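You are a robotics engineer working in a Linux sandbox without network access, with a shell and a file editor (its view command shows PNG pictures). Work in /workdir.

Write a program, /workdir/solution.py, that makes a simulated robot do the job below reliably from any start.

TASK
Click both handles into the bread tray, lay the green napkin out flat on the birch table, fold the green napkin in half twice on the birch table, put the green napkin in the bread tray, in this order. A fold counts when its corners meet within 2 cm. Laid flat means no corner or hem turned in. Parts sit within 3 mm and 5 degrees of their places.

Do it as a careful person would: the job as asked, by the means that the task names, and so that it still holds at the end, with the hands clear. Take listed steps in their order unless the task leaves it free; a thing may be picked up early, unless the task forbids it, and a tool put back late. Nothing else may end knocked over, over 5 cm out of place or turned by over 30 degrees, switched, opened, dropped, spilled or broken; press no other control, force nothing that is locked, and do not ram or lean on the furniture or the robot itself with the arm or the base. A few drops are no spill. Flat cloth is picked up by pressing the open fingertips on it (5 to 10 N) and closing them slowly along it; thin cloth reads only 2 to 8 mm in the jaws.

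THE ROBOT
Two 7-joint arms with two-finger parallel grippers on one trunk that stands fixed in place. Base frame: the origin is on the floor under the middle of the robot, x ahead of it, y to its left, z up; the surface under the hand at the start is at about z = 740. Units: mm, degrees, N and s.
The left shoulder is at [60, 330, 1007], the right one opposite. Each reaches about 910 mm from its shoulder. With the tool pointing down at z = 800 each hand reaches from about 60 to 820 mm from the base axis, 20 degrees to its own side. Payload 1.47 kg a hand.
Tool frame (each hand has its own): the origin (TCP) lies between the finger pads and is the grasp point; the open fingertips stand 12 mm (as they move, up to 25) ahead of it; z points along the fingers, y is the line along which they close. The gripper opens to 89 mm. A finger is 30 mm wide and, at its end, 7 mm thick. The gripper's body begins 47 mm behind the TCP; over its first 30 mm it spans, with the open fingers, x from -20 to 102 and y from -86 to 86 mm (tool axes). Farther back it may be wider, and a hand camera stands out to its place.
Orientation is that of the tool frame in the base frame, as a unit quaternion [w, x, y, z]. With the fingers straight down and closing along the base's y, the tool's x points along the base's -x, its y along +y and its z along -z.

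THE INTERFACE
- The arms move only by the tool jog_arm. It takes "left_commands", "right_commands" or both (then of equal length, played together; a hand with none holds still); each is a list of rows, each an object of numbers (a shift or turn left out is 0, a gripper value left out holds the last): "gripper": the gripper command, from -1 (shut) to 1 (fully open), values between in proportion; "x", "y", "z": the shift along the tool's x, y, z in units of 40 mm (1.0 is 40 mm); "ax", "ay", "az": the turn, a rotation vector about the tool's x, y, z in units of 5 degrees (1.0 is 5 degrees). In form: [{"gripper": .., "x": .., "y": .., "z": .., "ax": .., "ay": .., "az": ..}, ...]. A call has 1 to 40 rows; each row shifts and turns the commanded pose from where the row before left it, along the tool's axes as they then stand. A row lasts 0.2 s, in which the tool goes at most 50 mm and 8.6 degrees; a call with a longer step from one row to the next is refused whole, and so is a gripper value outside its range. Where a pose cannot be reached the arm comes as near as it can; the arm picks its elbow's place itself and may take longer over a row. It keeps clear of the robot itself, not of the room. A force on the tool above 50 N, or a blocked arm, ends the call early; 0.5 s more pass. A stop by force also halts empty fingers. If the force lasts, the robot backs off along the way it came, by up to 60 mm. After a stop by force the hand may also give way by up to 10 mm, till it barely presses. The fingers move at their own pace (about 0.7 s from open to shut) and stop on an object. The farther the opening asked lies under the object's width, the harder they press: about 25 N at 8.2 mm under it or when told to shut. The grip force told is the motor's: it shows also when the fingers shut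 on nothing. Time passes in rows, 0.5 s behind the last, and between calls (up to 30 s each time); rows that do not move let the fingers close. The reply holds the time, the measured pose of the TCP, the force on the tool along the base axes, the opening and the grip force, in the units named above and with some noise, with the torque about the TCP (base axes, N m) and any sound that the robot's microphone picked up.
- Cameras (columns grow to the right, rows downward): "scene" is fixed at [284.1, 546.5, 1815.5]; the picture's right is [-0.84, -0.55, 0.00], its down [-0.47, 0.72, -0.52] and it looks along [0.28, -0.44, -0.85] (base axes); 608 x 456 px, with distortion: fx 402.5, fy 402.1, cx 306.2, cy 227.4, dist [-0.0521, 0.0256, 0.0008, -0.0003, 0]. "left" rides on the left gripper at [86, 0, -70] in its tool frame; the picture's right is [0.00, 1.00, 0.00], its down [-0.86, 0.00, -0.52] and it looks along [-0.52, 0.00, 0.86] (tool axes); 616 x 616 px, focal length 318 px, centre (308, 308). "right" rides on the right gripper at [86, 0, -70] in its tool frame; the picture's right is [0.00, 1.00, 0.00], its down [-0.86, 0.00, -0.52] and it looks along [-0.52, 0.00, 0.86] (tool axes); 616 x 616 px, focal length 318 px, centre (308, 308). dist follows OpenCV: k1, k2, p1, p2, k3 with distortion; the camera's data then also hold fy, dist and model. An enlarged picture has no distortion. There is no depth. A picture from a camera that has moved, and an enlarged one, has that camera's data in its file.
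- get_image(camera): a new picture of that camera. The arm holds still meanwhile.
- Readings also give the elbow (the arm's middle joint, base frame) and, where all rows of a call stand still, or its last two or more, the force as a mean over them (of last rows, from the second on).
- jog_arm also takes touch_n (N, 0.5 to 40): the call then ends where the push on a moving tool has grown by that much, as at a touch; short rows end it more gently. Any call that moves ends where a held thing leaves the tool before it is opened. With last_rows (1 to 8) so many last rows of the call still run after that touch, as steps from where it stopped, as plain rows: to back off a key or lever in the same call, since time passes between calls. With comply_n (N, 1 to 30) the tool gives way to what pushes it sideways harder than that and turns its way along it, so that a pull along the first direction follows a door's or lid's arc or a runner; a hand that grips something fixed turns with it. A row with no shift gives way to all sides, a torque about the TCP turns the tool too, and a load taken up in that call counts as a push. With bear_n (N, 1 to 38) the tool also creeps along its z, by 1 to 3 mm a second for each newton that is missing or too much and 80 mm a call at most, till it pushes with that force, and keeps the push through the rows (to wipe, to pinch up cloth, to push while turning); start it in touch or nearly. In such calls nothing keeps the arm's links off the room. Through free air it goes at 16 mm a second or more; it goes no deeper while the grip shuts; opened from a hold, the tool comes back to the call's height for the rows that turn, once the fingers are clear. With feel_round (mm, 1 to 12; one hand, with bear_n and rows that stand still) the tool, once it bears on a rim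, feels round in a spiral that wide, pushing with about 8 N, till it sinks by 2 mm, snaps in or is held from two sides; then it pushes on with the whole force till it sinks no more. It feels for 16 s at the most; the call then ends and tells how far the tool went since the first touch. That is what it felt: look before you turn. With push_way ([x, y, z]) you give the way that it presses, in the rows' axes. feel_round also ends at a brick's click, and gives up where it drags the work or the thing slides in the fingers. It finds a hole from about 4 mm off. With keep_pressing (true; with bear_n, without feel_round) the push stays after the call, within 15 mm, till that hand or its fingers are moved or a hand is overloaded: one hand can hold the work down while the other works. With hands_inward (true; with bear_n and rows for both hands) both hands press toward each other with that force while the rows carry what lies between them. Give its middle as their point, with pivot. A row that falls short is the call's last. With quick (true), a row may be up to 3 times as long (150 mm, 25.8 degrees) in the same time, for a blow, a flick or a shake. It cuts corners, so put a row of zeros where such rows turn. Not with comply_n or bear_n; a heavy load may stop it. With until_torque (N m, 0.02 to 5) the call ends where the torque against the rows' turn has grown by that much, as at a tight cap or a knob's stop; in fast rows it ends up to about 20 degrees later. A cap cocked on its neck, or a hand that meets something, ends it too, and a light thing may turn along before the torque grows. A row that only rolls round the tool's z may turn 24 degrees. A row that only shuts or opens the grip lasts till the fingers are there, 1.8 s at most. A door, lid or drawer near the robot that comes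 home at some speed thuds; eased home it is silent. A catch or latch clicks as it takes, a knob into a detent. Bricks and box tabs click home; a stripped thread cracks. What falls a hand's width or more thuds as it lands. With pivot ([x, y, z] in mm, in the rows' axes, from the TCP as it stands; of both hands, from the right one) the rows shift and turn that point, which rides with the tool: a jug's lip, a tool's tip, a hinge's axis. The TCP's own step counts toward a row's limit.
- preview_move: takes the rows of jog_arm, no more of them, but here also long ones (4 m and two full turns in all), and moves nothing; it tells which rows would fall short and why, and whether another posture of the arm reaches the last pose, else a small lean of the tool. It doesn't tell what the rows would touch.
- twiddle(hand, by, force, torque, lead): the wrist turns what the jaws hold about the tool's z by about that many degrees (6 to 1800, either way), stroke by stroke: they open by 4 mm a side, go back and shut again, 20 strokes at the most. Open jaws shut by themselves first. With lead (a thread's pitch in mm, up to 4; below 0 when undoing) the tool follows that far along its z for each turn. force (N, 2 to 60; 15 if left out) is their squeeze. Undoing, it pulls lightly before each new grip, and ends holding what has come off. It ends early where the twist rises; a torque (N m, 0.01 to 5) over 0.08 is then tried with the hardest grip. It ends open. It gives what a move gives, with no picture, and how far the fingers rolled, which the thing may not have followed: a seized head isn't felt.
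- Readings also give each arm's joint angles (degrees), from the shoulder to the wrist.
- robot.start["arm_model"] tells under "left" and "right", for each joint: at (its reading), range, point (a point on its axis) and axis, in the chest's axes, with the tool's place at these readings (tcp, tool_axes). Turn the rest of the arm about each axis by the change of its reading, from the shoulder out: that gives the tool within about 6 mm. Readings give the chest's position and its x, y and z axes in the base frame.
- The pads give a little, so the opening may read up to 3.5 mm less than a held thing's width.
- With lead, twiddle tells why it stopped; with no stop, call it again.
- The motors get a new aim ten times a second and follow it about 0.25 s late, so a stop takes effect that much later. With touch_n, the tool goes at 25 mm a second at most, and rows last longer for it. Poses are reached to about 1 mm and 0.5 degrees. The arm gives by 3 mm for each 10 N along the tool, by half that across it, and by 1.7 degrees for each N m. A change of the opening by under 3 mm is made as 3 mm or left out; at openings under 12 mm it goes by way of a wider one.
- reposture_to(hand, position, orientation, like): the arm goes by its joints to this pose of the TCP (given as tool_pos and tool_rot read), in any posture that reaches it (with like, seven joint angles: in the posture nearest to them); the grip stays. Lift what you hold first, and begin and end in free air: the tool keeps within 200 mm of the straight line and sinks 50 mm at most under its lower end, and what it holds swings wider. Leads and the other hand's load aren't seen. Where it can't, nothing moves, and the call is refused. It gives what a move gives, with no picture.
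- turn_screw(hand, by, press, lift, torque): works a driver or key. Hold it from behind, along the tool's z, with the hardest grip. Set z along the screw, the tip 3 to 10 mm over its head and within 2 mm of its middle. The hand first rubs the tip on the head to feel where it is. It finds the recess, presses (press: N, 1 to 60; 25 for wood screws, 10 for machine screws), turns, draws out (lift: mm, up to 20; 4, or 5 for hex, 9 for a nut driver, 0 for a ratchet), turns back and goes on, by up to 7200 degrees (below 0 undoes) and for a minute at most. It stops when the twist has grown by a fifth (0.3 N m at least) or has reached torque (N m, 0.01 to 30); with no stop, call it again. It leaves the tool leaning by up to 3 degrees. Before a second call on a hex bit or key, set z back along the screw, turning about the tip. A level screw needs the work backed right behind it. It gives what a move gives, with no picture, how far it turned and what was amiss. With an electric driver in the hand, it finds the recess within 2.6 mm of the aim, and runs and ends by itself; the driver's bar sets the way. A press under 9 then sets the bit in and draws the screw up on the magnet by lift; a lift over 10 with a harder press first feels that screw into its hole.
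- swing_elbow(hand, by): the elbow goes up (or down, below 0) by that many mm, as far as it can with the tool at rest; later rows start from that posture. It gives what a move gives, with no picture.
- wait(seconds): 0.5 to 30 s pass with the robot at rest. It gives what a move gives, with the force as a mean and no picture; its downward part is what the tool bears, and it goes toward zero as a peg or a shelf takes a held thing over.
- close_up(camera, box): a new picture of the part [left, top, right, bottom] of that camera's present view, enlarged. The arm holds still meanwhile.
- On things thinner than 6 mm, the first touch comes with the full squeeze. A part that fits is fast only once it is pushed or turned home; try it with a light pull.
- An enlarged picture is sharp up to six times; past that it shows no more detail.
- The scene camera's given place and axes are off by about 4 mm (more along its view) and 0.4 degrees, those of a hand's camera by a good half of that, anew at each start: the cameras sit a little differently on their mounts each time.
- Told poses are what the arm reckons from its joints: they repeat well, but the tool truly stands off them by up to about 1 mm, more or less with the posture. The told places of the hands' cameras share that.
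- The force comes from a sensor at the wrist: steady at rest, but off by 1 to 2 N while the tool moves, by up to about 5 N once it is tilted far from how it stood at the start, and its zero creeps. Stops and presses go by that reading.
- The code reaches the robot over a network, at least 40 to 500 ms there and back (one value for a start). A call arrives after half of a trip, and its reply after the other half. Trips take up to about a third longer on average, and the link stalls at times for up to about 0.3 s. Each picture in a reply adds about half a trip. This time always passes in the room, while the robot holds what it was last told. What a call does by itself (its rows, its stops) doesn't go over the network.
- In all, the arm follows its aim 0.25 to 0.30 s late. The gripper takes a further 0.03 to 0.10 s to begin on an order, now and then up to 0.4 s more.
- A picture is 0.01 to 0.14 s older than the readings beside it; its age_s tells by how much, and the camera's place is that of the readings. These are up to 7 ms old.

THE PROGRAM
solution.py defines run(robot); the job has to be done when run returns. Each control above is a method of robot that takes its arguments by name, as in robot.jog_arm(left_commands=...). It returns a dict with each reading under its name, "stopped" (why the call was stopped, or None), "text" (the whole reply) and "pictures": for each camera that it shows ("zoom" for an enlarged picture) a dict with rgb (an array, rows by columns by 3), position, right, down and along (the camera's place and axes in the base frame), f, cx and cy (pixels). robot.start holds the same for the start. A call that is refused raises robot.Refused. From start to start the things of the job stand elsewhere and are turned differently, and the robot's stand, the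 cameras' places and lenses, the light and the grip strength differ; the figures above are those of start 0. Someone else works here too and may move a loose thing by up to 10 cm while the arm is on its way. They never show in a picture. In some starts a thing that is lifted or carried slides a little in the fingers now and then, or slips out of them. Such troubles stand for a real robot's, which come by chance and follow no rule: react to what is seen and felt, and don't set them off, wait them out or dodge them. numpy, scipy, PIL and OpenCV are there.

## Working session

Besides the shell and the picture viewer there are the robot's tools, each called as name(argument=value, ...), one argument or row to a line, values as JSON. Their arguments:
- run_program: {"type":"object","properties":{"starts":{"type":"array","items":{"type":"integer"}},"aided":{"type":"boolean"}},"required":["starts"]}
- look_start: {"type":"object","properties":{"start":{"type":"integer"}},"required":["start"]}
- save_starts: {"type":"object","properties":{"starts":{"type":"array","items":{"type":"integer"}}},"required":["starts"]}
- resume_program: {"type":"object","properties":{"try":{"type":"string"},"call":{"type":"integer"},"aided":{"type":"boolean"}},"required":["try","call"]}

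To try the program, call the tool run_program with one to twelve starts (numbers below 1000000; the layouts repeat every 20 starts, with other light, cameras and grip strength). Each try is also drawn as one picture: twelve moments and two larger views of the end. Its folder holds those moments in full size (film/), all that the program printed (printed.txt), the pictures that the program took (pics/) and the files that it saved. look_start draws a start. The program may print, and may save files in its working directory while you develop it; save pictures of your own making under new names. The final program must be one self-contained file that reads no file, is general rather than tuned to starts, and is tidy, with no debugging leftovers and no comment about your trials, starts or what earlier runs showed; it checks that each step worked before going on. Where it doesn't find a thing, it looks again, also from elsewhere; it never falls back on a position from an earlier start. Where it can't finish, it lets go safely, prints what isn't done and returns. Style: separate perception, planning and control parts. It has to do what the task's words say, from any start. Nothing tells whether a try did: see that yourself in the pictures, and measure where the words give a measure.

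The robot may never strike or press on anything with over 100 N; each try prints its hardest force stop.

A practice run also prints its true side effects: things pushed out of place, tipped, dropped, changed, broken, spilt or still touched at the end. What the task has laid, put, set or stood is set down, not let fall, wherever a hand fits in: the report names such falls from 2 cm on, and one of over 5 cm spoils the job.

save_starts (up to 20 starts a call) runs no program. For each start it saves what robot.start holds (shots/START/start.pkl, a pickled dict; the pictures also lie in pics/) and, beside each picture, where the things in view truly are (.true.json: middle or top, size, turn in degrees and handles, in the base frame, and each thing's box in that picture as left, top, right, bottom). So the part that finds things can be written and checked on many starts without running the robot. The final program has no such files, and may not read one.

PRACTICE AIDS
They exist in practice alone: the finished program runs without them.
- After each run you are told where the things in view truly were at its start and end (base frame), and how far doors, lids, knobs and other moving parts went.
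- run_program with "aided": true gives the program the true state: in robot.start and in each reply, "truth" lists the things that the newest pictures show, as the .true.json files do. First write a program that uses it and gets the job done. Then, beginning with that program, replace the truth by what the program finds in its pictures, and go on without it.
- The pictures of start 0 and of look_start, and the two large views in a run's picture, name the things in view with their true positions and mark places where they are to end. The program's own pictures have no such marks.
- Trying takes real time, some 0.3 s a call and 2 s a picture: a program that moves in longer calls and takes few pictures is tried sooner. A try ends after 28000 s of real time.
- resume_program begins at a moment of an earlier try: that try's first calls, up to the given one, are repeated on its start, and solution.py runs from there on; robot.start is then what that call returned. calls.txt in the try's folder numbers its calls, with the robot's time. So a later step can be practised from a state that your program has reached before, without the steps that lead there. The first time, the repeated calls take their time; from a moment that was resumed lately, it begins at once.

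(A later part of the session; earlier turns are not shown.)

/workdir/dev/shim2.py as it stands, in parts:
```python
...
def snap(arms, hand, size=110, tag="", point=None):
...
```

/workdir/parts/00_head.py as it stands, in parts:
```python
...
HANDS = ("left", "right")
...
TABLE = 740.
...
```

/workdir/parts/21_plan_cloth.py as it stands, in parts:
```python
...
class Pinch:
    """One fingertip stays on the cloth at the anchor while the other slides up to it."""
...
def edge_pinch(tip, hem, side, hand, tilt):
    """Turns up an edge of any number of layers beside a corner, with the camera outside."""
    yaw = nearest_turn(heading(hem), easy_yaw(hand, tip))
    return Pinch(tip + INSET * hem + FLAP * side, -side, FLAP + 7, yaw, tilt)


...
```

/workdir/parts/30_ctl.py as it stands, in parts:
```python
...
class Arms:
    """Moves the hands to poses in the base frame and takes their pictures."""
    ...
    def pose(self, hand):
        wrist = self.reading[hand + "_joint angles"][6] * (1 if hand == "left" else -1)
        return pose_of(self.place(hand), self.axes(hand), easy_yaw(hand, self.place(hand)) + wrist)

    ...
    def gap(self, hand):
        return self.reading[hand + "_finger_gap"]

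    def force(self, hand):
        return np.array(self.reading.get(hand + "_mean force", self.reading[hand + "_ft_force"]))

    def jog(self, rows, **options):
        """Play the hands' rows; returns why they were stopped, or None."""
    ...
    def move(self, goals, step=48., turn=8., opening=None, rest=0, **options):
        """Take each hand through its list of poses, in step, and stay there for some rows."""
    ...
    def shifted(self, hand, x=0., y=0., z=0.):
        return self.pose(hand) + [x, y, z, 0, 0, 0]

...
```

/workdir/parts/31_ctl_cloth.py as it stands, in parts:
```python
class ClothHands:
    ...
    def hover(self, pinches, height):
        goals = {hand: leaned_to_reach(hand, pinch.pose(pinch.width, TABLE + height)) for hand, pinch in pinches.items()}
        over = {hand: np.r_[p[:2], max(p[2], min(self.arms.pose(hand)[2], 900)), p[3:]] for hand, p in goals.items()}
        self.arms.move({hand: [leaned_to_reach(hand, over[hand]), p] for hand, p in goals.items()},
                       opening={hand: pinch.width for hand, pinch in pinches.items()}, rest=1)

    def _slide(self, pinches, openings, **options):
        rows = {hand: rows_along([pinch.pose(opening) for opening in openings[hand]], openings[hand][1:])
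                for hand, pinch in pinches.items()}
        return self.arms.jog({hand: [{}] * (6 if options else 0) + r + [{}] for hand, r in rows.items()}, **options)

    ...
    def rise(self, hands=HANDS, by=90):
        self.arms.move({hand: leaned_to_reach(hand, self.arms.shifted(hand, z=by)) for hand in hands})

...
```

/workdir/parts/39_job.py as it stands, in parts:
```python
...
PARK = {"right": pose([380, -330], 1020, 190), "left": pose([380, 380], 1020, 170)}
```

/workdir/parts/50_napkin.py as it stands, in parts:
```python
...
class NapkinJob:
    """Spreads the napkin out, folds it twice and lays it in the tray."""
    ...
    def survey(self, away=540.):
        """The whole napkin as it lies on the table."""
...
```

```bash
cd /workdir; cat parts/50_napkin.py; cat dev/mk.sh dev/shim.py dev/shim2.py dev/snaps.py dev/e19.py dev/last.sh
```

```text
NAPKIN_VIEWS = [(520., 270.), (460., 60.), (650., 380.), (380., 400.), (680., 60.), (480., -150.)]
FOLDS = [({"right": (0, 3), "left": (1, 2)}, .3), ({"right": (0, 1), "left": (3, 2)}, 2.3)]


class NapkinJob:
    """Spreads the napkin out, folds it twice and lays it in the tray."""

    def __init__(self, arms):
        self.arms = arms
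        self.hands = ClothHands(arms)
        self.last_seen = np.array(NAPKIN_VIEWS[0])

    def view(self, hand, xy, away, others=None):
        """The cloth as one hand's camera sees it from over a place, or None."""
        self.arms.move({hand: viewing_pose(hand, xy, away), **(others or {})}, opening={hand: FULL_OPENING})
        mask = cloth_mask(self.arms.picture(hand))
        if mask is None:
            return None
        picture = self.arms.close_up(hand, np.argwhere(mask)[:, ::-1])
        mask = cloth_mask(picture)
        return None if mask is None else Cloth(picture, mask)

    def survey(self, away=540.):
        """The whole napkin as it lies on the table."""
        for xy in [self.last_seen, *NAPKIN_VIEWS]:
            for _ in range(3):
                cloth = self.view("left", xy, away, {"right": PARK["right"]})
                if cloth is None or cloth.area < 4000:
                    break
                if distance(cloth.middle, xy) < 60:
                    self.last_seen = cloth.middle
                    return cloth
                xy = cloth.middle
        raise Trouble("the napkin is nowhere to be seen")

    def flatten(self):
        for _ in range(12):
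            cloth = self.survey()
            quad = Quad(cloth)
            if self.is_flat(quad):
                return quad
            pair = best_pair(cloth)
            if pair and (pair.score > .6 or cloth.area > .66 * NAPKIN ** 2):
                self.relay(pair)
            else:
                self.shake_out(cloth)
        raise Trouble("the napkin does not come to lie flat")

    def is_flat(self, quad):
        skew = nearest_turn(heading(quad.corners[1] - quad.corners[0]), 0)
        return quad.misfit(NAPKIN + 2, NAPKIN + 2) < 9 and abs(skew) < 10 and distance(quad.middle, WORK) < 25

    def relay(self, pair):
        if not self.hands.pinch(pair.pinches):
            return self.hands.let_go()
        self.spread(pair.turn, pair.body, pair.length > NAPKIN - 25)

    def spread(self, turn, body, bare):
        """Hang the napkin up by the held hem, pull that taut and lay the napkin down."""
        arms = self.arms
        spacing = distance(arms.place("left")[:2], arms.place("right")[:2])
        yaws = {hand: nearest_turn(180, arms.pose(hand)[3] + turn, 180) for hand in HANDS}
        start, end = WORK[0] + body * 220, WORK[0] - body * (NAPKIN / 2 - 3)

        def at(*stops):
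            return by_hand([abreast([x, WORK[1]], z, spacing, yaws) for x, z in stops])

        clear = {hand: leaned_to_reach(hand, arms.shifted(hand, z=70)) for hand in HANDS}
        spacing -= 0 if bare else 10
        arms.move({hand: [clear[hand], p] for hand, (p,) in at((WORK[0], 1145)).items()}, step=40)
        if not bare:
            spacing = NAPKIN
            taut = arms.move(at((WORK[0], 1145)), step=5, touch_n=2.)
            spacing = distance(arms.place("left")[:2], arms.place("right")[:2]) - (7 if taut else 0)
        arms.move(at((start, 1138)), step=30, rest=3)
        arms.move(at((start - body * 28, 1085), (end + body * 85, 803), (end, 772)), step=32)
        self.last_seen = WORK
        self.hands.smooth_out() if bare and self.hands.holds() else self.hands.let_go()

    def shake_out(self, cloth):
        """Hang the napkin up by one corner, trail it out and find a corner next to that one."""
        arms, hands = self.arms, self.hands
        corners = sorted(cloth.corners, key=lambda corner: -corner.clean - distance(corner.tip, cloth.middle) / 500)
        hand, pinch = next(((hand, pinch) for corner in corners for hand in HANDS
                            if (pinch := corner_pinch(hand, corner))), (None, None))
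        if pinch is None:
            raise Trouble("the napkin lies out of reach")
        if not hands.pinch({hand: pinch}):
            return hands.let_go([hand])
        if hand == "right":
            return self.set_down(hand, np.array([WORK[0], 200.]))
        for yaw in (180, 270, 90):
            self.trail(yaw)
            held = arms.place("left")[:2]
            wedge = self.view("right", [430, 130], 500) if hands.holds(["left"]) else None
            if wedge is None or np.linalg.norm(wedge.outline - held, axis=1).max() < NAPKIN - 5:
                break
            sides = [(corner.clean + abs(corner.tip[0] - held[0]) / 400, corner.clean, corner_pinch("right", corner, held))
                     for corner in wedge.corners if 240 < distance(corner.tip, held) < NAPKIN + 8]
            _, clean, pinch = max((side for side in sides if side[2]), key=lambda side: side[0], default=(0, 0, None))
            if pinch and (clean > .5 or yaw == 90):
                if hands.pinch({"right": pinch}):
                    return self.spread(0., 1. if pinch.anchor[0] < wedge.middle[0] else -1., False)
                hands.let_go(["right"])
            arms.move({"right": PARK["right"]})
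        arms.move({"left": pose([430, 330], 775, arms.pose("left")[3]), "right": PARK["right"]}, step=30)
        hands.let_go(["left"])
        self.last_seen = np.array([430., 150.])

    def trail(self, yaw):
        """Let the napkin hang from the left hand, and draw it out along the table."""
        arms = self.arms
        legs = [pose([430, y], z, yaw) for y, z in ((60, 1245), (-100, 1245), (-20, 1215), (170, 1020), (340, 860), (400, 850))]
        legs = [leaned_to_reach("left", p) for p in [arms.shifted("left", z=80), *legs]]
        arms.move({"left": legs[:3]}, rest=3)
        arms.move({"left": legs[3:]}, step=36)

    def set_down(self, hand, xy):
        yaw = self.arms.pose(hand)[3]
        self.arms.move({hand: [leaned_to_reach(hand, p) for p in (self.arms.shifted(hand, z=150), pose(xy, 920, yaw), pose(xy, 780, yaw))]})
        self.hands.let_go([hand])
        self.last_seen = xy

    def take_edge(self, quad, corners, tilt):
        """Pinch up one edge of the flat or folded napkin at its two corners; gives the pinches, or None."""
        hems = {hand: (unit(quad.corners[corners[other][0]] - quad.corners[corners[hand][0]]),
                       unit(quad.corners[corners[hand][1]] - quad.corners[corners[hand][0]]))
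                for hand, other in (HANDS, HANDS[::-1])}
        tips = {hand: quad.corners[corners[hand][0]] for hand in HANDS}
        for extra_tilt in (0., -1., 1.):
            self.hands.hover({hand: edge_pinch(tips[hand], *hems[hand], hand, 0.) for hand in HANDS}, 45)
            tips = {hand: corner_near(self.arms.picture(hand), tips[hand], *hems[hand]) for hand in HANDS}
            if any(tip is None for tip in tips.values()):
                self.hands.rise()
                return None
            pinches = {hand: edge_pinch(tips[hand], *hems[hand], hand, tilt + extra_tilt) for hand in HANDS}
            if self.hands.pinch(pinches):
                return pinches
            self.hands.lay_flaps(-hems["left"][1], TABLE + 2)
        return None

    def fold(self, quad, corners, tilt):
        """Carry one edge over to the opposite one."""
        arms = self.arms
        if self.take_edge(quad, corners, tilt) is None:
            return
        starts = {hand: arms.pose(hand) for hand in HANDS}
        targets = {hand: quad.corners[corners[hand][1]] for hand in HANDS}

        def ends():
            hem = unit(targets["right"] - targets["left"])
            way = left_of(hem) * np.sign(left_of(hem) @ (targets["left"] - quad.middle))
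            left = targets["left"] + INSET * hem - FLAP * way
            places = {"left": left, "right": left + hem * (distance(starts["left"][:2], starts["right"][:2]) - 1)}
            yaws = {hand: nearest_turn(heading(hem), starts[hand][3], 180) for hand in HANDS}
            return {hand: pose(places[hand], TABLE + FINGERTIP + 7, yaws[hand]) for hand in HANDS}, hem, way

        goals, hem, way = ends()
        arms.move({hand: [fold_poses(starts[hand], goals[hand], share) for share in (.1, .47, .53, .86)]
                   for hand in HANDS}, step=28, rest=1)
        for hand, side in zip(HANDS, (1, -1)):
            seen = corner_near(arms.picture(hand), targets[hand], side * hem, -way)
            targets[hand] = targets[hand] if seen is None else seen
        goals, hem, way = ends()
        arms.move(goals, step=12, rest=1)
        self.hands.lay_flaps(way, TABLE + 3)
        self.last_seen = (quad.middle + (targets["left"] + targets["right"]) / 2) / 2

    def carry(self, quad, tray):
        """Hang the folded napkin up by its last fold and lay it in the tray."""
        arms = self.arms
        if self.take_edge(quad, FOLDS[1][0], 2.) is None:
            return
        places = [arms.place(hand)[:2] for hand in HANDS]
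        middle, spacing, yaws = np.mean(places, 0), distance(*places) - 1, {"left": 270, "right": 90}

        def at(origin, *stops):
            return by_hand([abreast(origin + [x, 0], z, spacing, yaws, [0, -1]) for x, z in stops])

        arms.move(at(middle, (60, 835), (115, 920), (60, 1005)), step=25)
        goal = tray.middle + [0, 15]
        arms.move(at(np.array([goal[0], tray.middle[1] + 250]), (40, 1005)), step=32)
        arms.move(at(goal, (70, 1005), (105, 965)), step=28, rest=3)
        arms.move(at(goal, (105, 935), (70, 900), (-25, 812), (-60, 783)), step=20, rest=1)
        self.hands.lay_flaps(np.array([-1., 0.]), TRAY_FLOOR + 4)


#!/bin/bash
# mk.sh FILES... : parts + files + shims (+ $EXTRA)
cd /workdir; cat parts/[0-5]*.py "$@" dev/shim.py dev/shim2.py $EXTRA > solution.py; python3 -c "import ast;ast.parse(open('solution.py').read());import solution"; date


# ---- development shim
import sys, time, pickle, traceback
class _Dbg:
    n = 0
    truth = None
    arms = None
def _truth(name):
    return [t for t in (_Dbg.truth or []) if t["name"] == name]
_call = Arms.call
def _logged(self, name, **a):
    _Dbg.arms = self
    _Dbg.calls = getattr(_Dbg, "calls", 0) + 1
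    r = _call(self, name, **a)
    if r.get("truth") is not None: _Dbg.truth = r["truth"]
    if name not in ("get_image", "close_up", "preview_move"):
        extra = [l for l in r["text"].split("\n") if not l.startswith(("left_", "right_", "chest", "time", "left joints", "right joints"))]
        hs = [h for h in HANDS if h + "_commands" in a or a.get("hand") == h] or HANDS
        print("    #%d t=%.1f %s %s" % (_Dbg.calls, r["time"], name, {k: v for k, v in a.items() if "commands" not in k} or ""),
              *["| %s %s F%s g%.1f/%.0f" % (h[0], np.round(self.pose(h), 1).tolist(), np.round(self.force(h), 1).tolist(), self.gap(h), r[h + "_gripper_force"]) for h in hs], *extra)
    return r
Arms.call = _logged
def draw_cloth(c, name, truth=None, marks=()):
    S = .8; half = 250
    g = np.arange(-half, half, S); m = c.middle
    X, Y = np.meshgrid(m[0] - g, m[1] - g, indexing="ij")
    uv = c.picture.pixels(np.dstack([X, Y, np.full_like(X, c.level)])).astype(np.float32)
    im = cv2.remap((255 * (c.picture.rgb / 255.) ** .7).astype(np.uint8), uv[..., 0], uv[..., 1], cv2.INTER_CUBIC)
    px = lambda q: (int((m[1] - q[1] + half) / S), int((m[0] - q[0] + half) / S))
    for k in c.corners:
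        cv2.circle(im, px(k.tip), 3, (0, 0, 255), -1)
        cv2.putText(im, "%.2f" % k.clean, px(k.tip - 22 * k.inward + [-4, 20]), 0, .55, (0, 0, 200), 2)
    if truth:
        for k, q in enumerate(truth["own_corners"]):
            u = px(c.picture.on_level(c.picture.pixels(q), c.level))
            cv2.circle(im, u, 9, (255, 0, 0), 2)
        cv2.putText(im, "open %.2f" % truth["lies_open"], (5, im.shape[0] - 10), 0, .7, (255, 0, 0), 2)
    cv2.putText(im, "%.2f (%d,%d)" % (c.area / NAPKIN ** 2, *m), (250, im.shape[0] - 10), 0, .7, (0, 0, 255), 2)
    for q in marks: cv2.drawMarker(im, px(q), (255, 255, 0), 0, 14, 2)
    cv2.imwrite(name, im[..., ::-1])
_pinit = Picture.__init__
def _pkeep(self, data):
    _pinit(self, data); self.data = data
Picture.__init__ = _pkeep
def note_cloth(c, tag=""):
    _Dbg.n += 1
    t = (_truth("green napkin") or [None])[0]
    name = "c%02d" % _Dbg.n
    pickle.dump((c.picture.data, t, c.level), open(name + ".pkl", "wb"))
    draw_cloth(c, name + ".png", t)
    print(name, tag, "area %.2f" % (c.area / NAPKIN ** 2), "true", t and np.array(t["own_corners"]).astype(int).tolist(), t and t["lies_open"])
_run = run
def run(robot):
    out = sys.stdout
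    sys.stdout = open("log.txt", "w", buffering=1)
    _Dbg.truth = robot.start.get("truth")
    t0 = time.time()
    try:
        _run(robot)
    except Exception:
        print(traceback.format_exc()); print(traceback.format_exc()[-400:], file=out)
    finally:
        sys.stdout.close(); sys.stdout = out
        print("real %d s;" % (time.time() - t0), *[l for l in open("log.txt").read().split("\n") if l.startswith("!")])
_snaps = [0]
def snap(arms, hand, size=110, tag="", point=None):
    R = arms.axes(hand); pos = arms.place(hand) + R @ CAMERA_IN_TOOL
    point = arms.place(hand) + 20 * R[:, 2] if point is None else point
    loc = np.array([R[:, 1], R @ [-.856, 0, -.517], R @ [-.517, 0, .856]]) @ (point - pos)
    u = 308 + 318 * loc[:2] / loc[2]; s = int(np.clip(318 * size / loc[2], 40, 616))
    l, t = np.clip(u - s / 2, 0, 616 - s).astype(int).tolist()
    im = arms.call("close_up", camera=hand, box=[l, t, l + s, t + s])["pictures"]["zoom"]["rgb"]
    _snaps[0] += 1
    im = (255 * (np.asarray(im) / 255.) ** .7).astype(np.uint8)
    cv2.imwrite("s%02d_%s_%s.png" % (_snaps[0], hand[0], tag), im[::-1, ::-1, ::-1])
def _wrap(cls, name, before=None, after=None):
    f = getattr(cls, name)
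    def g(self, *a, **k):
        if before: before(self, *a, **k)
        r = f(self, *a, **k)
        if after: after(self, r, *a, **k)
        return r
    setattr(cls, name, g)
def _true():
    t = (_truth("green napkin") or [None])[0]
    return t and np.array(t["own_corners"]).astype(int).tolist()
def _viewed(job, c, *a, **k):
    if c is None: return
    note_cloth(c, a[0])
    q = Quad(c); print("q  t=%d" % job.arms.reading["time"], q.corners.round().astype(int).tolist(), "sides", q.sides.round(), "gaps", q.gaps.round(), "waves", np.round(q.waves))
_wrap(NapkinJob, "view", after=_viewed)
for _n in ("relay", "spread", "shake_out", "trail", "fold", "carry", "take_edge"):
    _wrap(NapkinJob, _n, before=lambda self, *a, _n=_n, **k: print("> " + _n, *[np.round(x, 1) for x in a if isinstance(x, (int, float))], *[("pair", round(x.score, 2), round(x.length), round(x.turn), x.body) for x in a if isinstance(x, Pair)]))
_wrap(ClothHands, "pinch", after=lambda self, r, P: print("> pinched", r, {h[0]: (p.anchor.round().tolist(), round(heading(p.out)), self.arms.gap(h)) for h, p in P.items()}))
_corner_near = corner_near
def corner_near(picture, tip, *a):
    r = _corner_near(picture, tip, *a); print("> corner", tip.round(1), "->", None if r is None else r.round(1), "true", _true()); return r
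SNAPS = False
def _both(tag):
    return lambda self, *a, **k: [snap(self.arms, h, 110, tag) for h in HANDS] if SNAPS else None
_wrap(ClothHands, "lay_flaps", before=_both("down"), after=_both("laid"))
SNAPS = True
def run(robot):
    arms = Arms(robot); job = NapkinJob(arms); job.last_seen = np.array([470., 75.])
    quad = Quad(job.survey())
    job.fold(quad, *FOLDS[0])
    quad = Quad(job.survey(480))
    job.fold(quad, *FOLDS[1])
    quad = Quad(job.survey(380))
    job.carry(quad, Tray(np.array([387., -450.]), np.array([0., 1.])))
    arms.move({"left": PARK["left"]})
    job.view("right", [387, -450], 380)
#!/bin/bash
# last.sh cols size [pattern]: montage and log of the newest run
cd /workdir; d=$(ls -d runs/* | tail -1); dev/show.sh $d $1 $2; grep -E "${3:-bear|^c|Error}" $d/log.txt | cut -c1-200; date
```

```bash
cd /workdir; cat parts/11_see_parts.py parts/40_handles.py; cat dev/show.sh dev/h2.py; ls runs; ls dev
```

```text
def handle_spheres():
    """The handle as spheres (along the bar, across it, toward the pegs, radius)."""
    bend, spheres = 12., []
    for side in (-1, 1):
        leg = side * PEG_SPACING / 2
        spheres += [(side * b, 0, 0, 4) for b in np.arange(0, abs(leg) - bend, 1.5)]
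        spheres += [(leg - side * bend * (1 - math.sin(a)), 0, bend * (1 - math.cos(a)), 4)
                    for a in np.linspace(0, math.pi / 2, 14)]
        spheres += [(leg, 0, p, 4) for p in np.arange(bend + 1.5, PEG_TIP - 3, 1.5)]
        for a in np.linspace(0, 2 * math.pi, 24, endpoint=False):
            spheres += [(leg + radius * math.cos(a), radius * math.sin(a), p, 1.3)
                        for radius, p in ((4.9, COLLAR - 1.3), (2.7, PEG_TIP - 1.3))]
    return np.array(spheres, float)


WHOLE_HANDLE = handle_spheres()
SEATED_HANDLE = WHOLE_HANDLE[WHOLE_HANDLE[:, 2] + WHOLE_HANDLE[:, 3] < COLLAR + .1]


@dataclass
class Handle:
    """A handle's pose: the middle of its bar and its axes (along the bar, across, to the pegs)."""
    bar: np.ndarray
    axes: np.ndarray
    shape: np.ndarray       # the spheres that can be seen
    miss: float = 0.        # how badly the pose fits the pictures, in mm

    def points(self, local):
        return self.bar + np.asarray(local, float) @ self.axes.T

    def corners(self):
        return self.points([(b, 0, p) for b in (-48, 48) for p in (-6, PEG_TIP + 2)])

    @property
    def tilt(self):
        return angle_between(self.axes[:, 2], [0, 0, -1])


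def seated_handle(xy, level, yaw):
    """A handle that stands on its collars on a level."""
    return Handle(np.r_[xy[:2], level + COLLAR], tool_axes(pose(xy, level, yaw)), SEATED_HANDLE)


def brass_patches(picture):
    """Masks of the brass things, the largest first."""
    soft = cv2.GaussianBlur(picture.rgb.astype(np.float32), (0, 0), .7) + 7.
    gold = np.log(np.sqrt(soft[..., 0] * soft[..., 1]) / soft[..., 2])
    gold -= np.median(gold[picture.wood]) if picture.wood.sum() > 2000 else .45
    brass = ndimage.binary_closing(gold > .27, np.ones((3, 3)))
    labels, count = ndimage.label(ndimage.binary_dilation(brass, iterations=3))     # bridges the glints
    seeds = ndimage.sum(gold > .6, labels, range(1, count + 1))
    return [ndimage.binary_fill_holes(brass & (labels == k + 1)) for k in np.argsort(-seeds) if seeds[k] > 40]


class BrassView:
    """The rays that graze the brass in one picture, away from the dark fingers."""

    def __init__(self, picture, patches):
        self.picture = picture
        self.mask = np.any(patches, 0) if patches else np.zeros(picture.rgb.shape[:2], bool)
        self.gaps = cv2.distanceTransform((~self.mask).astype(np.uint8), cv2.DIST_L2, 3)
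        darkest = ndimage.minimum_filter(picture.brightness, 5)
        lit = darkest > .2 * np.percentile(picture.brightness, 80)
        pixels = np.vstack([np.argwhere(np.diff(self.mask, axis=0) & lit[1:])[:, ::-1] + [0, .5],
                            np.argwhere(np.diff(self.mask, axis=1) & lit[:, 1:])[:, ::-1] + [.5, 0]])
        rays = picture.rays(np.random.default_rng(0).permutation(pixels)[:400])
        self.rays = rays / np.linalg.norm(rays, axis=1, keepdims=True)

    def clearance(self, handle):
        """How far each ray passes from the handle's surface."""
        centres = handle.points(handle.shape[:, :3]) - self.picture.position
        aside = np.sqrt(np.maximum((centres ** 2).sum(1) - (self.rays @ centres.T) ** 2, 0))
        return (aside - handle.shape[:, 3]).min(1)

    def share_seen(self, handle):
        """The share of the handle that falls on brass."""
        points = handle.points(handle.shape[handle.shape[:, 3] == 4, :3])
        gaps = ndimage.map_coordinates(self.gaps, self.picture.pixels(points)[:, ::-1].T, order=0, cval=1e3)
        return float(np.mean(gaps * distance(handle.bar, self.picture.position) / self.picture.focal < 3.))


def view_near(picture, guess, reach=14.):
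    """The view of those patches of brass that lie mostly within reach of a guess."""
    views = [BrassView(picture, [patch]) for patch in brass_patches(picture)]
    return BrassView(picture, [v.mask for v in views if len(v.rays) and np.median(v.clearance(guess)) < reach])


def fit_handle(views, guess, shift=(20., 20., 20.), turn=(20., 20., 20.), rounds=30, scales=(6., 1.5, .5)):
    """The pose near the guess that fits the views; shift and turn say how sure the guess is."""
    spread = np.r_[shift, turn, .3]     # the last is how much too thin the brass looks

    def moved(x):
        turned = guess.axes @ Rotation.from_rotvec(x[3:6], degrees=True).as_matrix()
        return Handle(guess.bar + guess.axes @ x[:3], turned, guess.shape)

    def misses(x):
        return np.concatenate([view.clearance(moved(x)) for view in views]) + x[6]

    def residuals(x, scale):
        miss = misses(x)
        return np.r_[np.sign(miss) * np.sqrt(np.log1p((miss / scale) ** 2)), 2 * x / spread]

    x = np.zeros(7)
    if sum(len(view.rays) for view in views) < 40:
        return Handle(guess.bar, guess.axes, guess.shape, math.inf)
    for scale in scales:
        x = least_squares(residuals, x, args=(scale,), x_scale=np.minimum(spread, 1.), max_nfev=rounds, xtol=1e-4).x
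    handle = moved(x)
    unseen = 1 - np.mean([view.share_seen(handle) for view in views])
    miss = np.clip(misses(x), -5., 5.)
    handle.miss = float(np.mean(np.maximum(miss, -miss / 3)) + 5 * unseen)
    return handle


def seated_in(picture, patch, level):
    """The handle that the patch shows, if it stands on its collars on this level."""
    middle, along, _ = fit_line(picture.on_level(np.argwhere(patch)[:, ::-1], level + COLLAR - 8))
    guess = seated_handle(middle, level, heading(along))
    handle = fit_handle([BrassView(picture, [patch])], guess, (20, 20, 1.5), (1, 1, 20))
    return handle if handle.miss < .8 else None


def held_handle(picture, tcp, axes):
    """The handle whose bar is in the fingers; it may have slid along them."""
    guesses = [Handle(tcp + slid * axes[:, 2], axes, WHOLE_HANDLE) for slid in (0., 8., 16.)]
    view = view_near(picture, guesses[1])
    return min((fit_handle([view], guess, (12, 3, 8), (10, 8, .6), scales=(2., .5)) for guess in guesses),
               key=lambda handle: handle.miss)


def loose_handle(views):
    """The pose of a handle that lies or stands in any way, from views of it alone."""
    spots = [(view.picture.position, unit(view.rays.mean(0))) for view in views]
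    planes = [np.eye(3) - np.outer(ray, ray) for _, ray in spots]
    middle = np.linalg.solve(sum(planes), sum(plane @ eye for plane, (eye, _) in zip(planes, spots)))
    guesses = [tool_axes(pose(middle, 0, yaw, lean * direction(yaw + 90)))
               for lean, yaws in ((90, range(0, 360, 30)), (0, range(0, 180, 30))) for yaw in yaws]
    fits = [fit_handle(views, Handle(middle - 20 * axes[:, 2], axes, WHOLE_HANDLE), (30, 30, 30), (60, 60, 60), 12)
            for axes in guesses]
    return fit_handle(views, min(fits, key=lambda handle: handle.miss))


@dataclass
class Tray:
    """The tray's middle, and the direction from its right end wall to its left one."""
    middle: np.ndarray
    along: np.ndarray

    def socket(self, end):
        """The middle between the two holes of the right (-1) or left (1) end wall."""
        return self.middle + end * SOCKET_OFFSET * self.along


def find_tray(picture, near, reach=220.):
    """The dark rectangle of the tray's size within reach of a place, or None."""
    light = np.log(picture.brightness)
    half = np.array(TRAY_SIZE) / 2

    def search(middle, angles, reach, step):
        best = (-1., None)
        offsets = np.arange(-reach - half[0] - 20, reach + half[0] + 20, step)
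        u, v = np.meshgrid(offsets, offsets, indexing="ij")
        for angle in angles:
            along = direction(angle)
            xy = middle + u[..., None] * along + v[..., None] * left_of(along)
            top = picture.sample(light, xy, RIM)
            sides = []
            for k in (0, 1):
                for side in (1, -1):
                    rim, near_out, far_out = (np.roll(top, -side * round((half[k] + out) / step), k)
                                              for out in (-4, 4, 18))
                    rise = np.clip(near_out - rim, 0, .45) - np.clip(far_out - near_out, 0, .3) * (far_out > 0)
                    sides.append(ndimage.uniform_filter1d(rise * (rim > 0), int(2 * half[1 - k] / step), axis=1 - k))
            score = np.mean(sides, 0) * (np.maximum(abs(u), abs(v)) <= reach)
            peak = np.unravel_index(np.argmax(score), score.shape)
            if score[peak] > best[0]:
                best = (score[peak], Tray(xy[peak], along))
        return best

    _, rough = search(np.asarray(near, float), np.arange(50., 131., 2.), reach, 3.)
    score, tray = search(rough.middle, heading(rough.along) + np.arange(-2., 2.1, .5), 8., 1.)
    return tray if score > .11 else None


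def find_hole(picture, near, reach):
    """The pixel of the dark hole in the rim within reach of a place, or None."""
    step = .25
    offsets = np.arange(-reach - 8, reach + 8, step)
    xy = near + np.dstack(np.meshgrid(offsets, offsets, indexing="ij"))
    light = np.log(picture.sample(picture.brightness, xy, RIM) + 1.)
    radius = np.hypot(*np.meshgrid(*[np.arange(-7, 7.1, step)] * 2))
    disc, ring = radius < 3.8, (radius > 5.4) & (radius < 7.)
    score = cv2.filter2D(light, -1, (ring / ring.sum() - disc / disc.sum()).astype(np.float32))
    score[np.linalg.norm(xy - near, axis=2) > reach] = 0
    peak = np.unravel_index(np.argmax(score), score.shape)
    away = np.linalg.norm(xy - xy[peak], axis=2)
    inside, around = np.median(light[away < 3]), np.percentile(light[(away > 5.4) & (away < 7)], 30)
    if around - inside < .35:
        return None
    weight = np.clip((np.exp(around) - np.exp(light)) / (np.exp(around) - np.exp(inside)) * 3 - 1, 0, 1) * (away < 6)
    return picture.pixels(np.r_[(xy * weight[..., None]).sum((0, 1)) / weight.sum(), RIM])


def find_socket(picture, middle, across, reach=24.):
    """The middle (x, y, z) and direction of the pair of holes near a place, or None.

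    The holes' known spacing gives their distance from the camera."""
    pixels = [find_hole(picture, middle + side * PEG_SPACING / 2 * across, reach) for side in (-1, 1)]
    if any(p is None for p in pixels):
        return None
    holes = np.c_[picture.on_level(pixels, RIM), [RIM, RIM]]
    scale = PEG_SPACING / distance(*holes)
    if abs(scale - 1) > .06:
        return None
    return picture.position + scale * (holes.mean(0) - picture.position), unit((holes[1] - holes[0])[:2])


# ----------------------------------------------------------------- the job

TRAY_VIEWS = [(480., -410.), (430., -520.), (430., -280.), (520., -680.), (560., -120.), (680., -410.)]


class HandleJob:
    """Takes each handle from the block, or from where it fell, and clicks it into the tray."""

    hand = "right"

    def __init__(self, arms):
        self.arms = arms
        self.tray = None
        self.open_ends = [-1, 1]

    def run(self):
        for _ in range(10):
            if self.fetch() and self.insert(self.open_ends[0]):
                self.open_ends.pop(0)
            if not self.open_ends:
                return
        raise Trouble("the handles are not both clicked into the tray")

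    def overview(self, xy, opening=None):
        self.arms.move({self.hand: viewing_pose(self.hand, xy, 460., 180.)}, opening=opening)
        picture = self.arms.picture(self.hand)
        self.tray = find_tray(picture, xy) or self.tray
        return picture

    def holds(self, hand):
        return 3. < self.arms.gap(hand) < 14.

    def is_fitted(self, picture, patch):
        middle = picture.on_level(np.argwhere(patch)[:, ::-1], RIM + 30).mean(0)
        ends = [end for end in (-1, 1) if end not in self.open_ends]
        return any(distance(middle, self.tray.socket(end)) < 30 for end in ends)

    def fetch(self):
        """Get a handle into the fingers, pegs down."""
        for xy in TRAY_VIEWS:
            picture = self.overview(xy, FULL_OPENING)
            patches = [p for p in brass_patches(picture) if self.tray and not self.is_fitted(picture, p)]
            standing = [seated_in(picture, patch, BLOCK_TOP) for patch in patches]
            for patch, handle in zip(patches, standing):
                if handle is None and patch.sum() > 250:
                    return self.fetch_loose(picture.on_level(np.argwhere(patch)[:, ::-1], TABLE + 15).mean(0))
            if any(standing):
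                return self.fetch_standing(min(filter(None, standing), key=lambda handle: handle.bar[1]))
        raise Trouble("the tray or a handle is nowhere to be seen")

    def fetch_standing(self, handle):
        arms, hand = self.arms, self.hand
        grip = bar_grip(handle, easy_yaw(hand, handle.bar) - 60)
        aside = np.r_[35 * left_of(direction(grip[3])), 75, 0, 0, 0]
        arms.move({hand: grip + aside}, opening=60)
        picture = arms.picture(hand)
        handle = fit_handle([view_near(picture, handle)], handle, (20, 20, 3), (2, 2, 10))
        print("standing", handle.bar, handle.miss)
        return handle.miss < .8 and self.draw_out(bar_grip(seated_handle(handle.bar, BLOCK_TOP, heading(handle.axes[:, 0])), grip[3]))

    def draw_out(self, grip):
        """Grip an upright handle and lift it till its pegs are clear."""
        arms, hand = self.arms, self.hand
        arms.move({hand: backed_off(grip, 40)}, opening=30)
        if arms.move({hand: grip}, step=10, rest=1, touch_n=8):
            arms.move({hand: backed_off(grip, 70)})
            return False
        arms.grip([hand], [0, 0])
        arms.move({hand: backed_off(grip, 28)}, step=10)
        clear = pose(grip, max(arms.pose(hand)[2], RIM + PEG_TIP + 20), grip[3])
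        arms.move({hand: clear}, step=20)
        return self.holds(hand)

    def insert(self, end):
        """Carry the held handle to an end wall, put its pegs in and press it home."""
        arms, hand = self.arms, self.hand
        nudges = [(0, 0), (0, 0), (1.2, 0), (-1.2, 0), (0, 1.2), (0, -1.2), (2.4, 0), (-2.4, 0)]
        for nudge in nudges:
            seat = self.aim_at_socket(end)
            if not self.holds(hand):
                return False
            if seat is None:
                continue
            seat[:2] += nudge
            arms.move({hand: seat + [0, 0, 26, 0, 0, 0]}, step=20, rest=2)
            arms.move({hand: seat + [0, 0, 26, 0, 0, 0]}, rest=1)
            arms.move({hand: seat + [0, 0, 3, 0, 0, 0]}, step=3, touch_n=4)
            print("seat", seat, arms.pose(hand) - seat)
            if not self.holds(hand) or arms.pose(hand)[2] < seat[2] + 11:
                return self.press_home(seat)
            arms.move({hand: seat + [0, 0, 36, 0, 0, 0]}, step=15)
        raise Trouble("a handle does not go into the tray's holes")

    def aim_at_socket(self, end):
        """Look at the held handle and the holes together; gives the pose that seats it."""
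        arms, hand = self.arms, self.hand
        across = -left_of(self.tray.along)
        beside = self.tray.socket(end) - 35 * end * self.tray.along - 12 * across
        height = max(RIM + PEG_TIP + 24, min(arms.pose(hand)[2], 890))
        look = pose(beside, height, nearest_turn(heading(across), 180, 180))
        arms.move({hand: [pose(arms.pose(hand), height, arms.pose(hand)[3]), look]}, step=36, rest=2)
        if not self.holds(hand):
            return None
        tcp, axes = arms.place(hand), arms.axes(hand)
        wide = arms.picture(hand)
        holes = [[*(self.tray.socket(end) + side * 70 * across), RIM] for side in (1, -1)]
        picture = arms.close_up(hand, wide.pixels([*Handle(tcp, axes, WHOLE_HANDLE).corners(), *holes]), 25)
        handle, socket = held_handle(picture, tcp, axes), find_socket(picture, self.tray.socket(end), across)
        print("held", axes.T @ (handle.bar - tcp), handle.tilt, handle.miss, "socket", socket)
        if socket is None:
            self.overview(self.tray.middle + [90, 0])
            return None
        middle, across = socket
        self.tray = Tray(middle[:2] - end * SOCKET_OFFSET * left_of(across), left_of(across))
        if handle.miss > 1.:
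            return None
        self.bar_in_tool = axes.T @ (handle.bar - tcp)
        return seating_pose(tcp, axes, handle, middle, across, look[3])

    def press_home(self, seat):
        """Let go, and push on the bar with the shut fingertips till the pegs snap in."""
        arms, hand = self.arms, self.hand
        bar = seat[:3] + tool_axes(seat) @ self.bar_in_tool
        clicks = arms.clicks
        arms.grip([hand], [24])
        for along in (0, 18, -18):
            top = pose(bar[:2] + along * direction(seat[3]), RIM + COLLAR + 4 + FINGERTIP, seat[3])
            arms.move({hand: pose(arms.pose(hand), top[2] + 16, seat[3])}, step=20)
            arms.move({hand: top + [0, 0, 14, 0, 0, 0]}, opening=0, rest=2)
            arms.move({hand: top - [0, 0, 3, 0, 0, 0]}, step=4, touch_n=4)
            if abs(arms.pose(hand)[2] - top[2]) > 12:
                break
            for force in (18, 33):
                if arms.clicks == clicks:
                    arms.jog({hand: [{}] * 9}, bear_n=force)
            if arms.clicks > clicks:
                break
        arms.move({hand: arms.shifted(hand, z=50)}, step=20)
        return arms.clicks > clicks

    def survey_loose(self, hand, xy):
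        """The pose of the handle that lies near a place, seen from two sides."""
        views = []
        for side in (-1, 1):
            self.arms.move({hand: viewing_pose(hand, xy + side * 50 * left_of(outward(hand, xy)), 250.)},
                           opening=FULL_OPENING)
            picture = self.arms.picture(hand)
            places = [(distance(picture.on_level(np.argwhere(patch)[:, ::-1], TABLE + 15).mean(0), xy), k, patch)
                      for k, patch in enumerate(brass_patches(picture)) if patch.sum() > 300]
            if not places or min(places)[0] > 70:
                return None
            views.append(BrassView(picture, [min(places)[2]]))
        handle = loose_handle(views)
        print("loose", handle.bar, handle.axes[:, 2], handle.miss)
        return handle if handle.miss < 2.5 else None

    def fetch_loose(self, xy):
        """Pick up a fallen handle; the left hand turns it upright for the right one."""
        arms = self.arms
        handle = self.survey_loose(self.hand, xy)
        if handle is None:
            return False
        if handle.tilt < 35:
            return self.draw_out(bar_grip(handle, easy_yaw(self.hand, xy)))
        spot = np.array([440., max(self.tray.middle[1] + 270., -110.)])
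        if distance(xy, spot) > 70 and not self.shift_lying(handle, spot):
            return False
        arms.move({self.hand: PARK[self.hand]})
        try:
            handle = self.survey_loose("left", spot)
            return handle is not None and self.hand_over(handle, spot)
        finally:
            arms.move({"left": arms.shifted("left", y=60, z=30)}, opening=40)
            arms.move({"left": PARK["left"]})

    def nip(self, hand, point, yaw):
        """Take a lying rod between the fingertips."""
        arms = self.arms
        arms.move({hand: [pose(point, 900, yaw), pose(point, point[2] + 75, yaw)]}, opening=24)
        arms.move({hand: pose(point, point[2] + 10, yaw)}, step=4, touch_n=4)
        if arms.pose(hand)[2] < point[2] + FINGERTIP + 2:
            arms.grip([hand], [0, 0])
        arms.move({hand: pose(point, 860, yaw)}, step=15)
        return self.holds(hand)

    def shift_lying(self, handle, spot):
        """Lay a lying handle down where both hands reach it, its pegs to the left."""
        arms, hand = self.arms, self.hand
        turn = nearest_turn(90 - heading(handle.axes[:, 2]), 0)
        middle = (easy_yaw(hand, handle.bar) + easy_yaw(hand, spot) - turn) / 2
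        for extra in (0, 180):
            for point, line in lying_grips(handle):
                yaw = nearest_turn(heading(line) + 90, middle, 180)
                yaw = nearest_turn(yaw + extra, easy_yaw(hand, point))
                if self.nip(hand, point, yaw):
                    end_yaw = np.clip(yaw + turn, easy_yaw(hand, spot) - 150, easy_yaw(hand, spot) + 150)
                    arms.move({hand: [pose(spot, 860, end_yaw), pose(spot, 800, end_yaw)]}, step=30)
                    arms.move({hand: pose(spot, 760, end_yaw)}, step=4, touch_n=3)
                    arms.grip([hand], [26])
                    arms.move({hand: arms.shifted(hand, z=90)})
                    return True
        return False

    def hand_over(self, handle, spot):
        """The left hand lifts the handle by a leg and holds it upright for the right hand."""
        arms = self.arms
        yaw = nearest_turn(heading(handle.axes[:, 2]) + 180, easy_yaw("left", spot))
        point, _ = max(lying_grips(handle)[1:], key=lambda grip: (handle.bar - grip[0])[:2] @ left_of(direction(yaw)))
        if not self.nip("left", point, yaw):
            return False
        place, axes = arms.place("left"), arms.axes("left")
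        local = Handle(axes.T @ (handle.bar - point + [0, 0, -20]), axes.T @ handle.axes, WHOLE_HANDLE)
        arms.move({"left": [pose(spot, 930, 270), pose(spot, 940, 270, (0, -90))]}, step=30, turn=6)
        place, axes = arms.place("left"), arms.axes("left")
        guess = Handle(place + axes @ local.bar, axes @ local.axes, WHOLE_HANDLE)
        above = pose(guess.bar[:2] + [0, -45], guess.bar[2] + 85, 180)
        arms.move({self.hand: [pose([380, -250], above[2], 180), above]}, opening=60)
        if not self.holds("left"):
            return False
        handle = fit_handle([view_near(arms.picture(self.hand), guess, 20.)], guess, (10, 10, 10), (15, 15, 15))
        print("offered", guess.bar, handle.bar, handle.tilt, handle.miss)
        grip = bar_grip(handle, 180., -4.)
        arms.move({self.hand: backed_off(grip, 45)}, opening=26)
        arms.move({self.hand: grip}, step=8, rest=1, touch_n=5)
        arms.grip([self.hand], [0, 0])
        if not self.holds(self.hand):
            arms.move({self.hand: backed_off(grip, 60)}, opening=26)
            arms.move({self.hand: PARK[self.hand]})
            arms.move({"left": [pose(spot, 930, 270), pose(spot, 800, 270)]}, step=30, turn=6)
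            arms.move({"left": pose(spot, 760, 270)}, step=4, touch_n=3)
            arms.grip(["left"], [26])
            arms.move({"left": arms.shifted("left", z=80)})
            return False
        arms.grip(["left"], [26])
        arms.move({"left": backed_off(arms.pose("left"), 50)}, step=20)
        return True


#!/bin/bash
# show.sh RUNDIR cols size : raw cloth close-ups and snapshots in time order
cd /workdir; python3 - "$@" <<'PY'
import sys,glob,os,pickle,numpy as np
from PIL import Image
sys.path.insert(0,'dev'); from mont import mont
d=sys.argv[1]; skip=int(sys.argv[4]) if len(sys.argv)>4 else 0
fs=sorted(glob.glob(d+'/[sc][0-9]*.png'),key=os.path.getmtime)[skip:]
mont(fs,'tmp/m.png',int(sys.argv[2]),int(sys.argv[3]))
PY
def run(robot):
    np.set_printoptions(precision=1, suppress=True, linewidth=200)
    arms = Arms(robot)
    job = HandleJob(arms)
    job.run()
    job.overview([450, -410], FULL_OPENING)
    print("! clicks", arms.clicks)
002_start1
003_start0
004_start0
005_start1
005_start2
005_start7
005_start9
006_start1
006_start12
006_start2
006_start4
006_start7
006_start9
007_start0
007_start1
007_start10
007_start11
007_start2
007_start3
007_start4
007_start5
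007_start6
007_start7
007_start8
007_start9
008_start0
008_start1
008_start2
008_start3
008_start4
008_start5
008_start6
008_start7
008_start8
008_start9
009_start4
010_start4
011_start4
012_start4
013_start4
014_start4
015_start4
016_start4
017_start4
018_start4
019_start4
020_start0
020_start1
020_start10
020_start11
020_start2
020_start3
020_start4
020_start5
020_start6
020_start7
020_start8
020_start9
021_start0
021_start1
021_start10
021_start12
021_start13
021_start14
021_start15
021_start16
021_start2
021_start3
021_start7
021_start9
022_start4
023_start4
024_start4
025_start4
026_start4
027_start4
base.py
common.py
e1.py
e10.py
e11.py
e12.py
e13.py
e14.py
e15.py
e16.py
e17.py
e18.py
e19.py
e2.py
e3.py
e4.py
e5.py
e6.py
e7.py
e8.py
e9.py
h1.py
h2.py
last.sh
lib.py
mk.sh
mock.py
mont.py
sheet.py
shim.py
shim2.py
show.sh
snaps.py
t1.py
t2.py
t3.py
t4.py
t5.py
t6.py
t_col.py
```

```bash
cd /workdir; sed -n 45,100p runs/027_start4/calls.txt | cut -c1-110; grep -E "^[cq>]" runs/027_start4/log.txt | cut -c1-200
```

```text
45 97.2 s jog_arm
46 97.5 s get_image
47 97.9 s close_up
48 99.1 s jog_arm
49 99.4 s get_image
50 99.8 s close_up
51 106.7 s jog_arm
52 107.0 s get_image
53 107.5 s get_image
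54 109.5 s jog_arm
55 113.0 s jog_arm
56 114.4 s jog_arm
57 118.5 s jog_arm
58 118.8 s get_image
59 119.2 s get_image
60 121.7 s jog_arm
61 122.0 s close_up
62 122.5 s close_up
63 124.3 s jog_arm
64 125.7 s jog_arm
65 127.5 s jog_arm
66 129.1 s jog_arm
67 131.7 s jog_arm
68 133.1 s jog_arm
69 133.3 s close_up
70 133.7 s close_up
71 139.2 s jog_arm
72 139.5 s get_image
73 140.0 s close_up
74 144.7 s jog_arm
75 145.1 s get_image
76 145.5 s get_image
77 148.2 s jog_arm
78 151.6 s jog_arm
79 153.1 s jog_arm
80 157.1 s jog_arm
81 157.4 s get_image
82 157.9 s get_image
83 160.3 s jog_arm
84 160.6 s close_up
85 161.1 s close_up
86 162.8 s jog_arm
87 164.2 s jog_arm
88 166.0 s jog_arm
89 167.6 s jog_arm
90 170.2 s jog_arm
91 172.3 s jog_arm
92 172.6 s close_up
93 173.0 s close_up
94 177.6 s jog_arm
95 177.8 s get_image
96 178.3 s close_up
97 183.0 s jog_arm
98 183.3 s get_image
99 183.7 s get_image
100 186.6 s jog_arm
c01 left area 0.99 true [[643, -100, 741], [295, -89, 746], [296, 250, 741], [622, 222, 741]] 0.98
q  t=99 [[294, -91], [645, -103], [654, 250], [301, 250]] sides [351. 354. 353. 340.] gaps [ 4.  5. 25.  2.] waves [2. 2. 2. 2.]
> fold 0.3
> take_edge 0.3
> corner [ 645.  -103.1] -> [ 643.5 -102. ] true [[643, -100, 741], [295, -89, 746], [296, 250, 741], [622, 222, 741]]
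> corner [293.8 -90.8] -> [295.3 -89.9] true [[643, -100, 741], [295, -89, 746], [296, 250, 741], [622, 222, 741]]
> pinched True {'l': ([631.0, -74.0], -92, 2.0), 'r': ([309.0, -62.0], -91, 2.0)}
> corner [654.4 250.4] -> [652.  249.4] true [[651, 180, 790], [319, 181, 814], [297, 249, 741], [623, 221, 741]]
> corner [301.1 249.6] -> [300.1 248.1] true [[651, 180, 790], [319, 181, 814], [297, 249, 741], [623, 221, 741]]
c02 left area 0.51 true [[651, 237, 755], [310, 248, 742], [298, 252, 742], [624, 224, 741]] 0.51
q  t=139 [[300, 74], [655, 77], [654, 253], [300, 250]] sides [355. 175. 353. 176.] gaps [ 3.  2. 13.  0.] waves [1. 2. 2. 2.]
> fold 2.3
> take_edge 2.3
> corner [300.4 250.1] -> [296.4 251.6] true [[651, 237, 755], [310, 248, 742], [298, 252, 742], [624, 224, 741]]
> corner [300.1  73.9] -> [298.1  76.4] true [[651, 237, 755], [310, 248, 742], [298, 252, 742], [624, 224, 741]]
> pinched True {'l': ([324.0, 239.0], -180, 1.7), 'r': ([326.0, 90.0], -179, 6.1)}
> corner [653.7 252.5] -> [647.8 245.5] true [[648, 239, 753], [585, 246, 801], [505, 104, 750], [621, 222, 741]]
> corner [654.9  77.2] -> [650.9  75.7] true [[648, 239, 753], [584, 246, 801], [505, 104, 750], [621, 222, 741]]
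c03 left area 0.26 true [[649, 247, 746], [647, 242, 746], [516, 109, 748], [622, 224, 741]] 0.26
q  t=177 [[484, 62], [661, 75], [650, 256], [473, 244]] sides [177. 182. 177. 182.] gaps [4. 6. 8. 4.] waves [1. 1. 6. 1.]
> carry
> take_edge 2.0
> corner [473.2 243.9] -> [475.1 245.5] true [[649, 247, 746], [647, 242, 746], [516, 109, 748], [622, 224, 741]]
> corner [484.2  62. ] -> [483.3  68. ] true [[649, 247, 746], [647, 242, 746], [516, 109, 748], [622, 224, 741]]
> pinched True {'l': ([504.0, 234.0], -176, 4.9), 'r': ([510.0, 83.0], -176, 2.3)}
c04 right area 0.27 true [[478, -359, 753], [488, -373, 750], [488, -367, 750], [424, -384, 749]] 0.25
q  t=225 [[306, -527], [479, -543], [491, -355], [292, -353]] sides [174. 189. 198. 175.] gaps [ 4.  4. 12.  5.] waves [1. 2. 1. 5.]
```

```bash
cd /workdir; python3 - <<'E'
import re
s=open('dev/shim.py').read()
s=s.replace('''"| %s %s F%s g%.1f/%.0f" % (h[0], np.round(self.pose(h), 1).tolist(), np.round(self.force(h), 1).tolist(), self.gap(h)''','''"| %s %s F%s M%s g%.1f/%.0f" % (h[0], np.round(self.pose(h), 1).tolist(), np.round(self.force(h), 1).tolist(), r[h + "_moment"], self.gap(h)''')
open('dev/shim.py','w').write(s)
E
cat > dev/e20.py <<'E'
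def run(robot):
    arms = Arms(robot); job = NapkinJob(arms); H = job.hands
    tips = {"left": np.array([296.4, 251.6]), "right": np.array([298.1, 76.4])}
    hems = {"left": (np.array([0, -1.]), np.array([1., 0])), "right": (np.array([0, 1.]), np.array([1., 0]))}
    P = lambda t: {h: edge_pinch(tips[h], *hems[h], h, t) for h in HANDS}
    H.hover(P(0), 45)
    for t in (0, 1.5, 2.3, 3, 3.7, 4.5, 6):
        p = P(t)
        arms.move({h: p[h].pose(35, TABLE + 6) for h in HANDS}, step=16, rest=3)
        M0 = {h: np.array(arms.reading[h + "_moment"]) for h in HANDS}; F0 = {h: arms.force(h) for h in HANDS}
        arms.jog({h: [{}] * 8 for h in HANDS}, bear_n=7)
        print("! tilt", t, *["%s z%.1f lean%.1f F%s M%s" % (h[0], arms.pose(h)[2], arms.pose(h)[4], (arms.force(h) - F0[h]).round(1), (np.array(arms.reading[h + "_moment"]) - M0[h]).round(3)) for h in HANDS])
        arms.move({h: arms.shifted(h, z=6) for h in HANDS})
    print(arms.reading["text"])
    H.rise()
    arms.move({"right": PARK["right"]})
    foot = np.array([640., 222.]); way = np.array([0, 1.])
    s = Pinch(foot - 18 * way, way, 3., 180.)
    H.hover({"left": s}, 40)
    snap(arms, "left", 110, "before")
    arms.move({"left": s.pose(3, TABLE + 8)}, step=16)
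    arms.jog({"left": [{}] * 7}, bear_n=5)
    H._slide({"left": s}, {"left": [3., 9.]})
    H._slide({"left": s}, {"left": np.linspace(9, 50, 8)}, bear_n=6)
    H.rise(["left"], 40)
    snap(arms, "left", 110, "after")
    job.last_seen = np.array([475., 165.])
    job.survey(480)
E
dev/mk.sh dev/e20.py
```

```text
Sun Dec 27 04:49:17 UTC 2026
```

resume_program(
  try="027_start4",
  call=73,
  aided=true,
)

```text
start 4: the program ran to its end; ended at 205 s after 35 calls; force stops 0; side effects: none; picture: runs/028_start4/film.png
truly, at the start (base frame, mm): bread tray middle [387.0, -450.0, 756.0], turned -91.0 degrees; brass handle middle [566.0, -495.0, 779.0], turned -180.0 degrees; brass handle middle [566.0, -375.0, 779.0], turned -180.0 degrees; green napkin middle [505.0, 253.0, 759.0], its own corners [[422.0, 191.0, 741.0], [448.0, 275.0, 740.0], [449.0, 277.0, 776.0], [655.0, 212.0, 741.0]], 26% lying open; birch table top [596.0, -380.0, 740.0], turned -90.0 degrees; bread tray top [387.0, -450.0, 748.0], turned -91.0 degrees; handle block middle [566.0, -435.0, 753.0], turned -90.0 degrees
truly, at the end (base frame, mm): bread tray middle [387.0, -450.0, 756.0], turned -91.0 degrees; brass handle middle [566.0, -495.0, 779.0], turned -180.0 degrees; brass handle middle [566.0, -375.0, 779.0], turned -180.0 degrees; green napkin middle [478.0, 169.0, 741.0], its own corners [[654.0, 254.0, 748.0], [307.0, 248.0, 742.0], [298.0, 252.0, 741.0], [624.0, 231.0, 741.0]], 50% lying open; birch table top [596.0, -380.0, 740.0], turned -90.0 degrees; bread tray top [387.0, -450.0, 748.0], turned -91.0 degrees; handle block middle [566.0, -435.0, 753.0], turned -90.0 degrees
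real 200 s; ! tilt 0 l z765.7 lean0.8 F[0.  0.2 5.5] M[ 0.05 -0.2   0.02] r z765.3 lean0.5 F[ 0.1 -0.8  5.2] M[ 0.02 -0.13 -0.01] ! tilt 1.5 l z765.4 lean1.6 F[-0.4  1.   5.3] M[ 0.1  -0.14  0.03] r z765.4 lean1.7 F[-0.6 -1.   5.3] M[-0.07 -0.05 -0.02] ! tilt 2.3 l z765.6 lean2.5 F[-1.5  0.9  5.5] M[-0.05 -0.04 -0.01] r z765.5 lean1.9 F[-0.7 -1.4  5.5] M[-0.02  0.06  0.02] ! tilt 3 l z765.5 lean2.8 F[-1.5  0.4  6. ] M[ 0.07  0.17 -0.01] r z765.8 lean3.1 F[-0.6 -1.2  5.2] M[-0.1   0.11  0.03] ! tilt 3.7 l z766.0 lean3.3 F[-1.7  1.2  6.4] M[-0.02  0.21 -0.03] r z766.0 lean3.5 F[-1.1 -2.4  5.7] M[-0.06  0.16  0.05] ! tilt 4.5 l z766.5 lean4.4 F[-2.   0.5  6.7] M[0.01 0.24 0.  ] r z766.1 lean4.1 F[-1.  -2.9  5.8] M[-0.11  0.17  0.04] ! tilt 6 l z766.7 lean5.6 F[-1.9  0.9  6.7] M[ 0.02  0.14 -0.01] r z766.5 lean5.6 F[-1.1 -2.3  6.6] M[-0.15  0.15  0.02]
```

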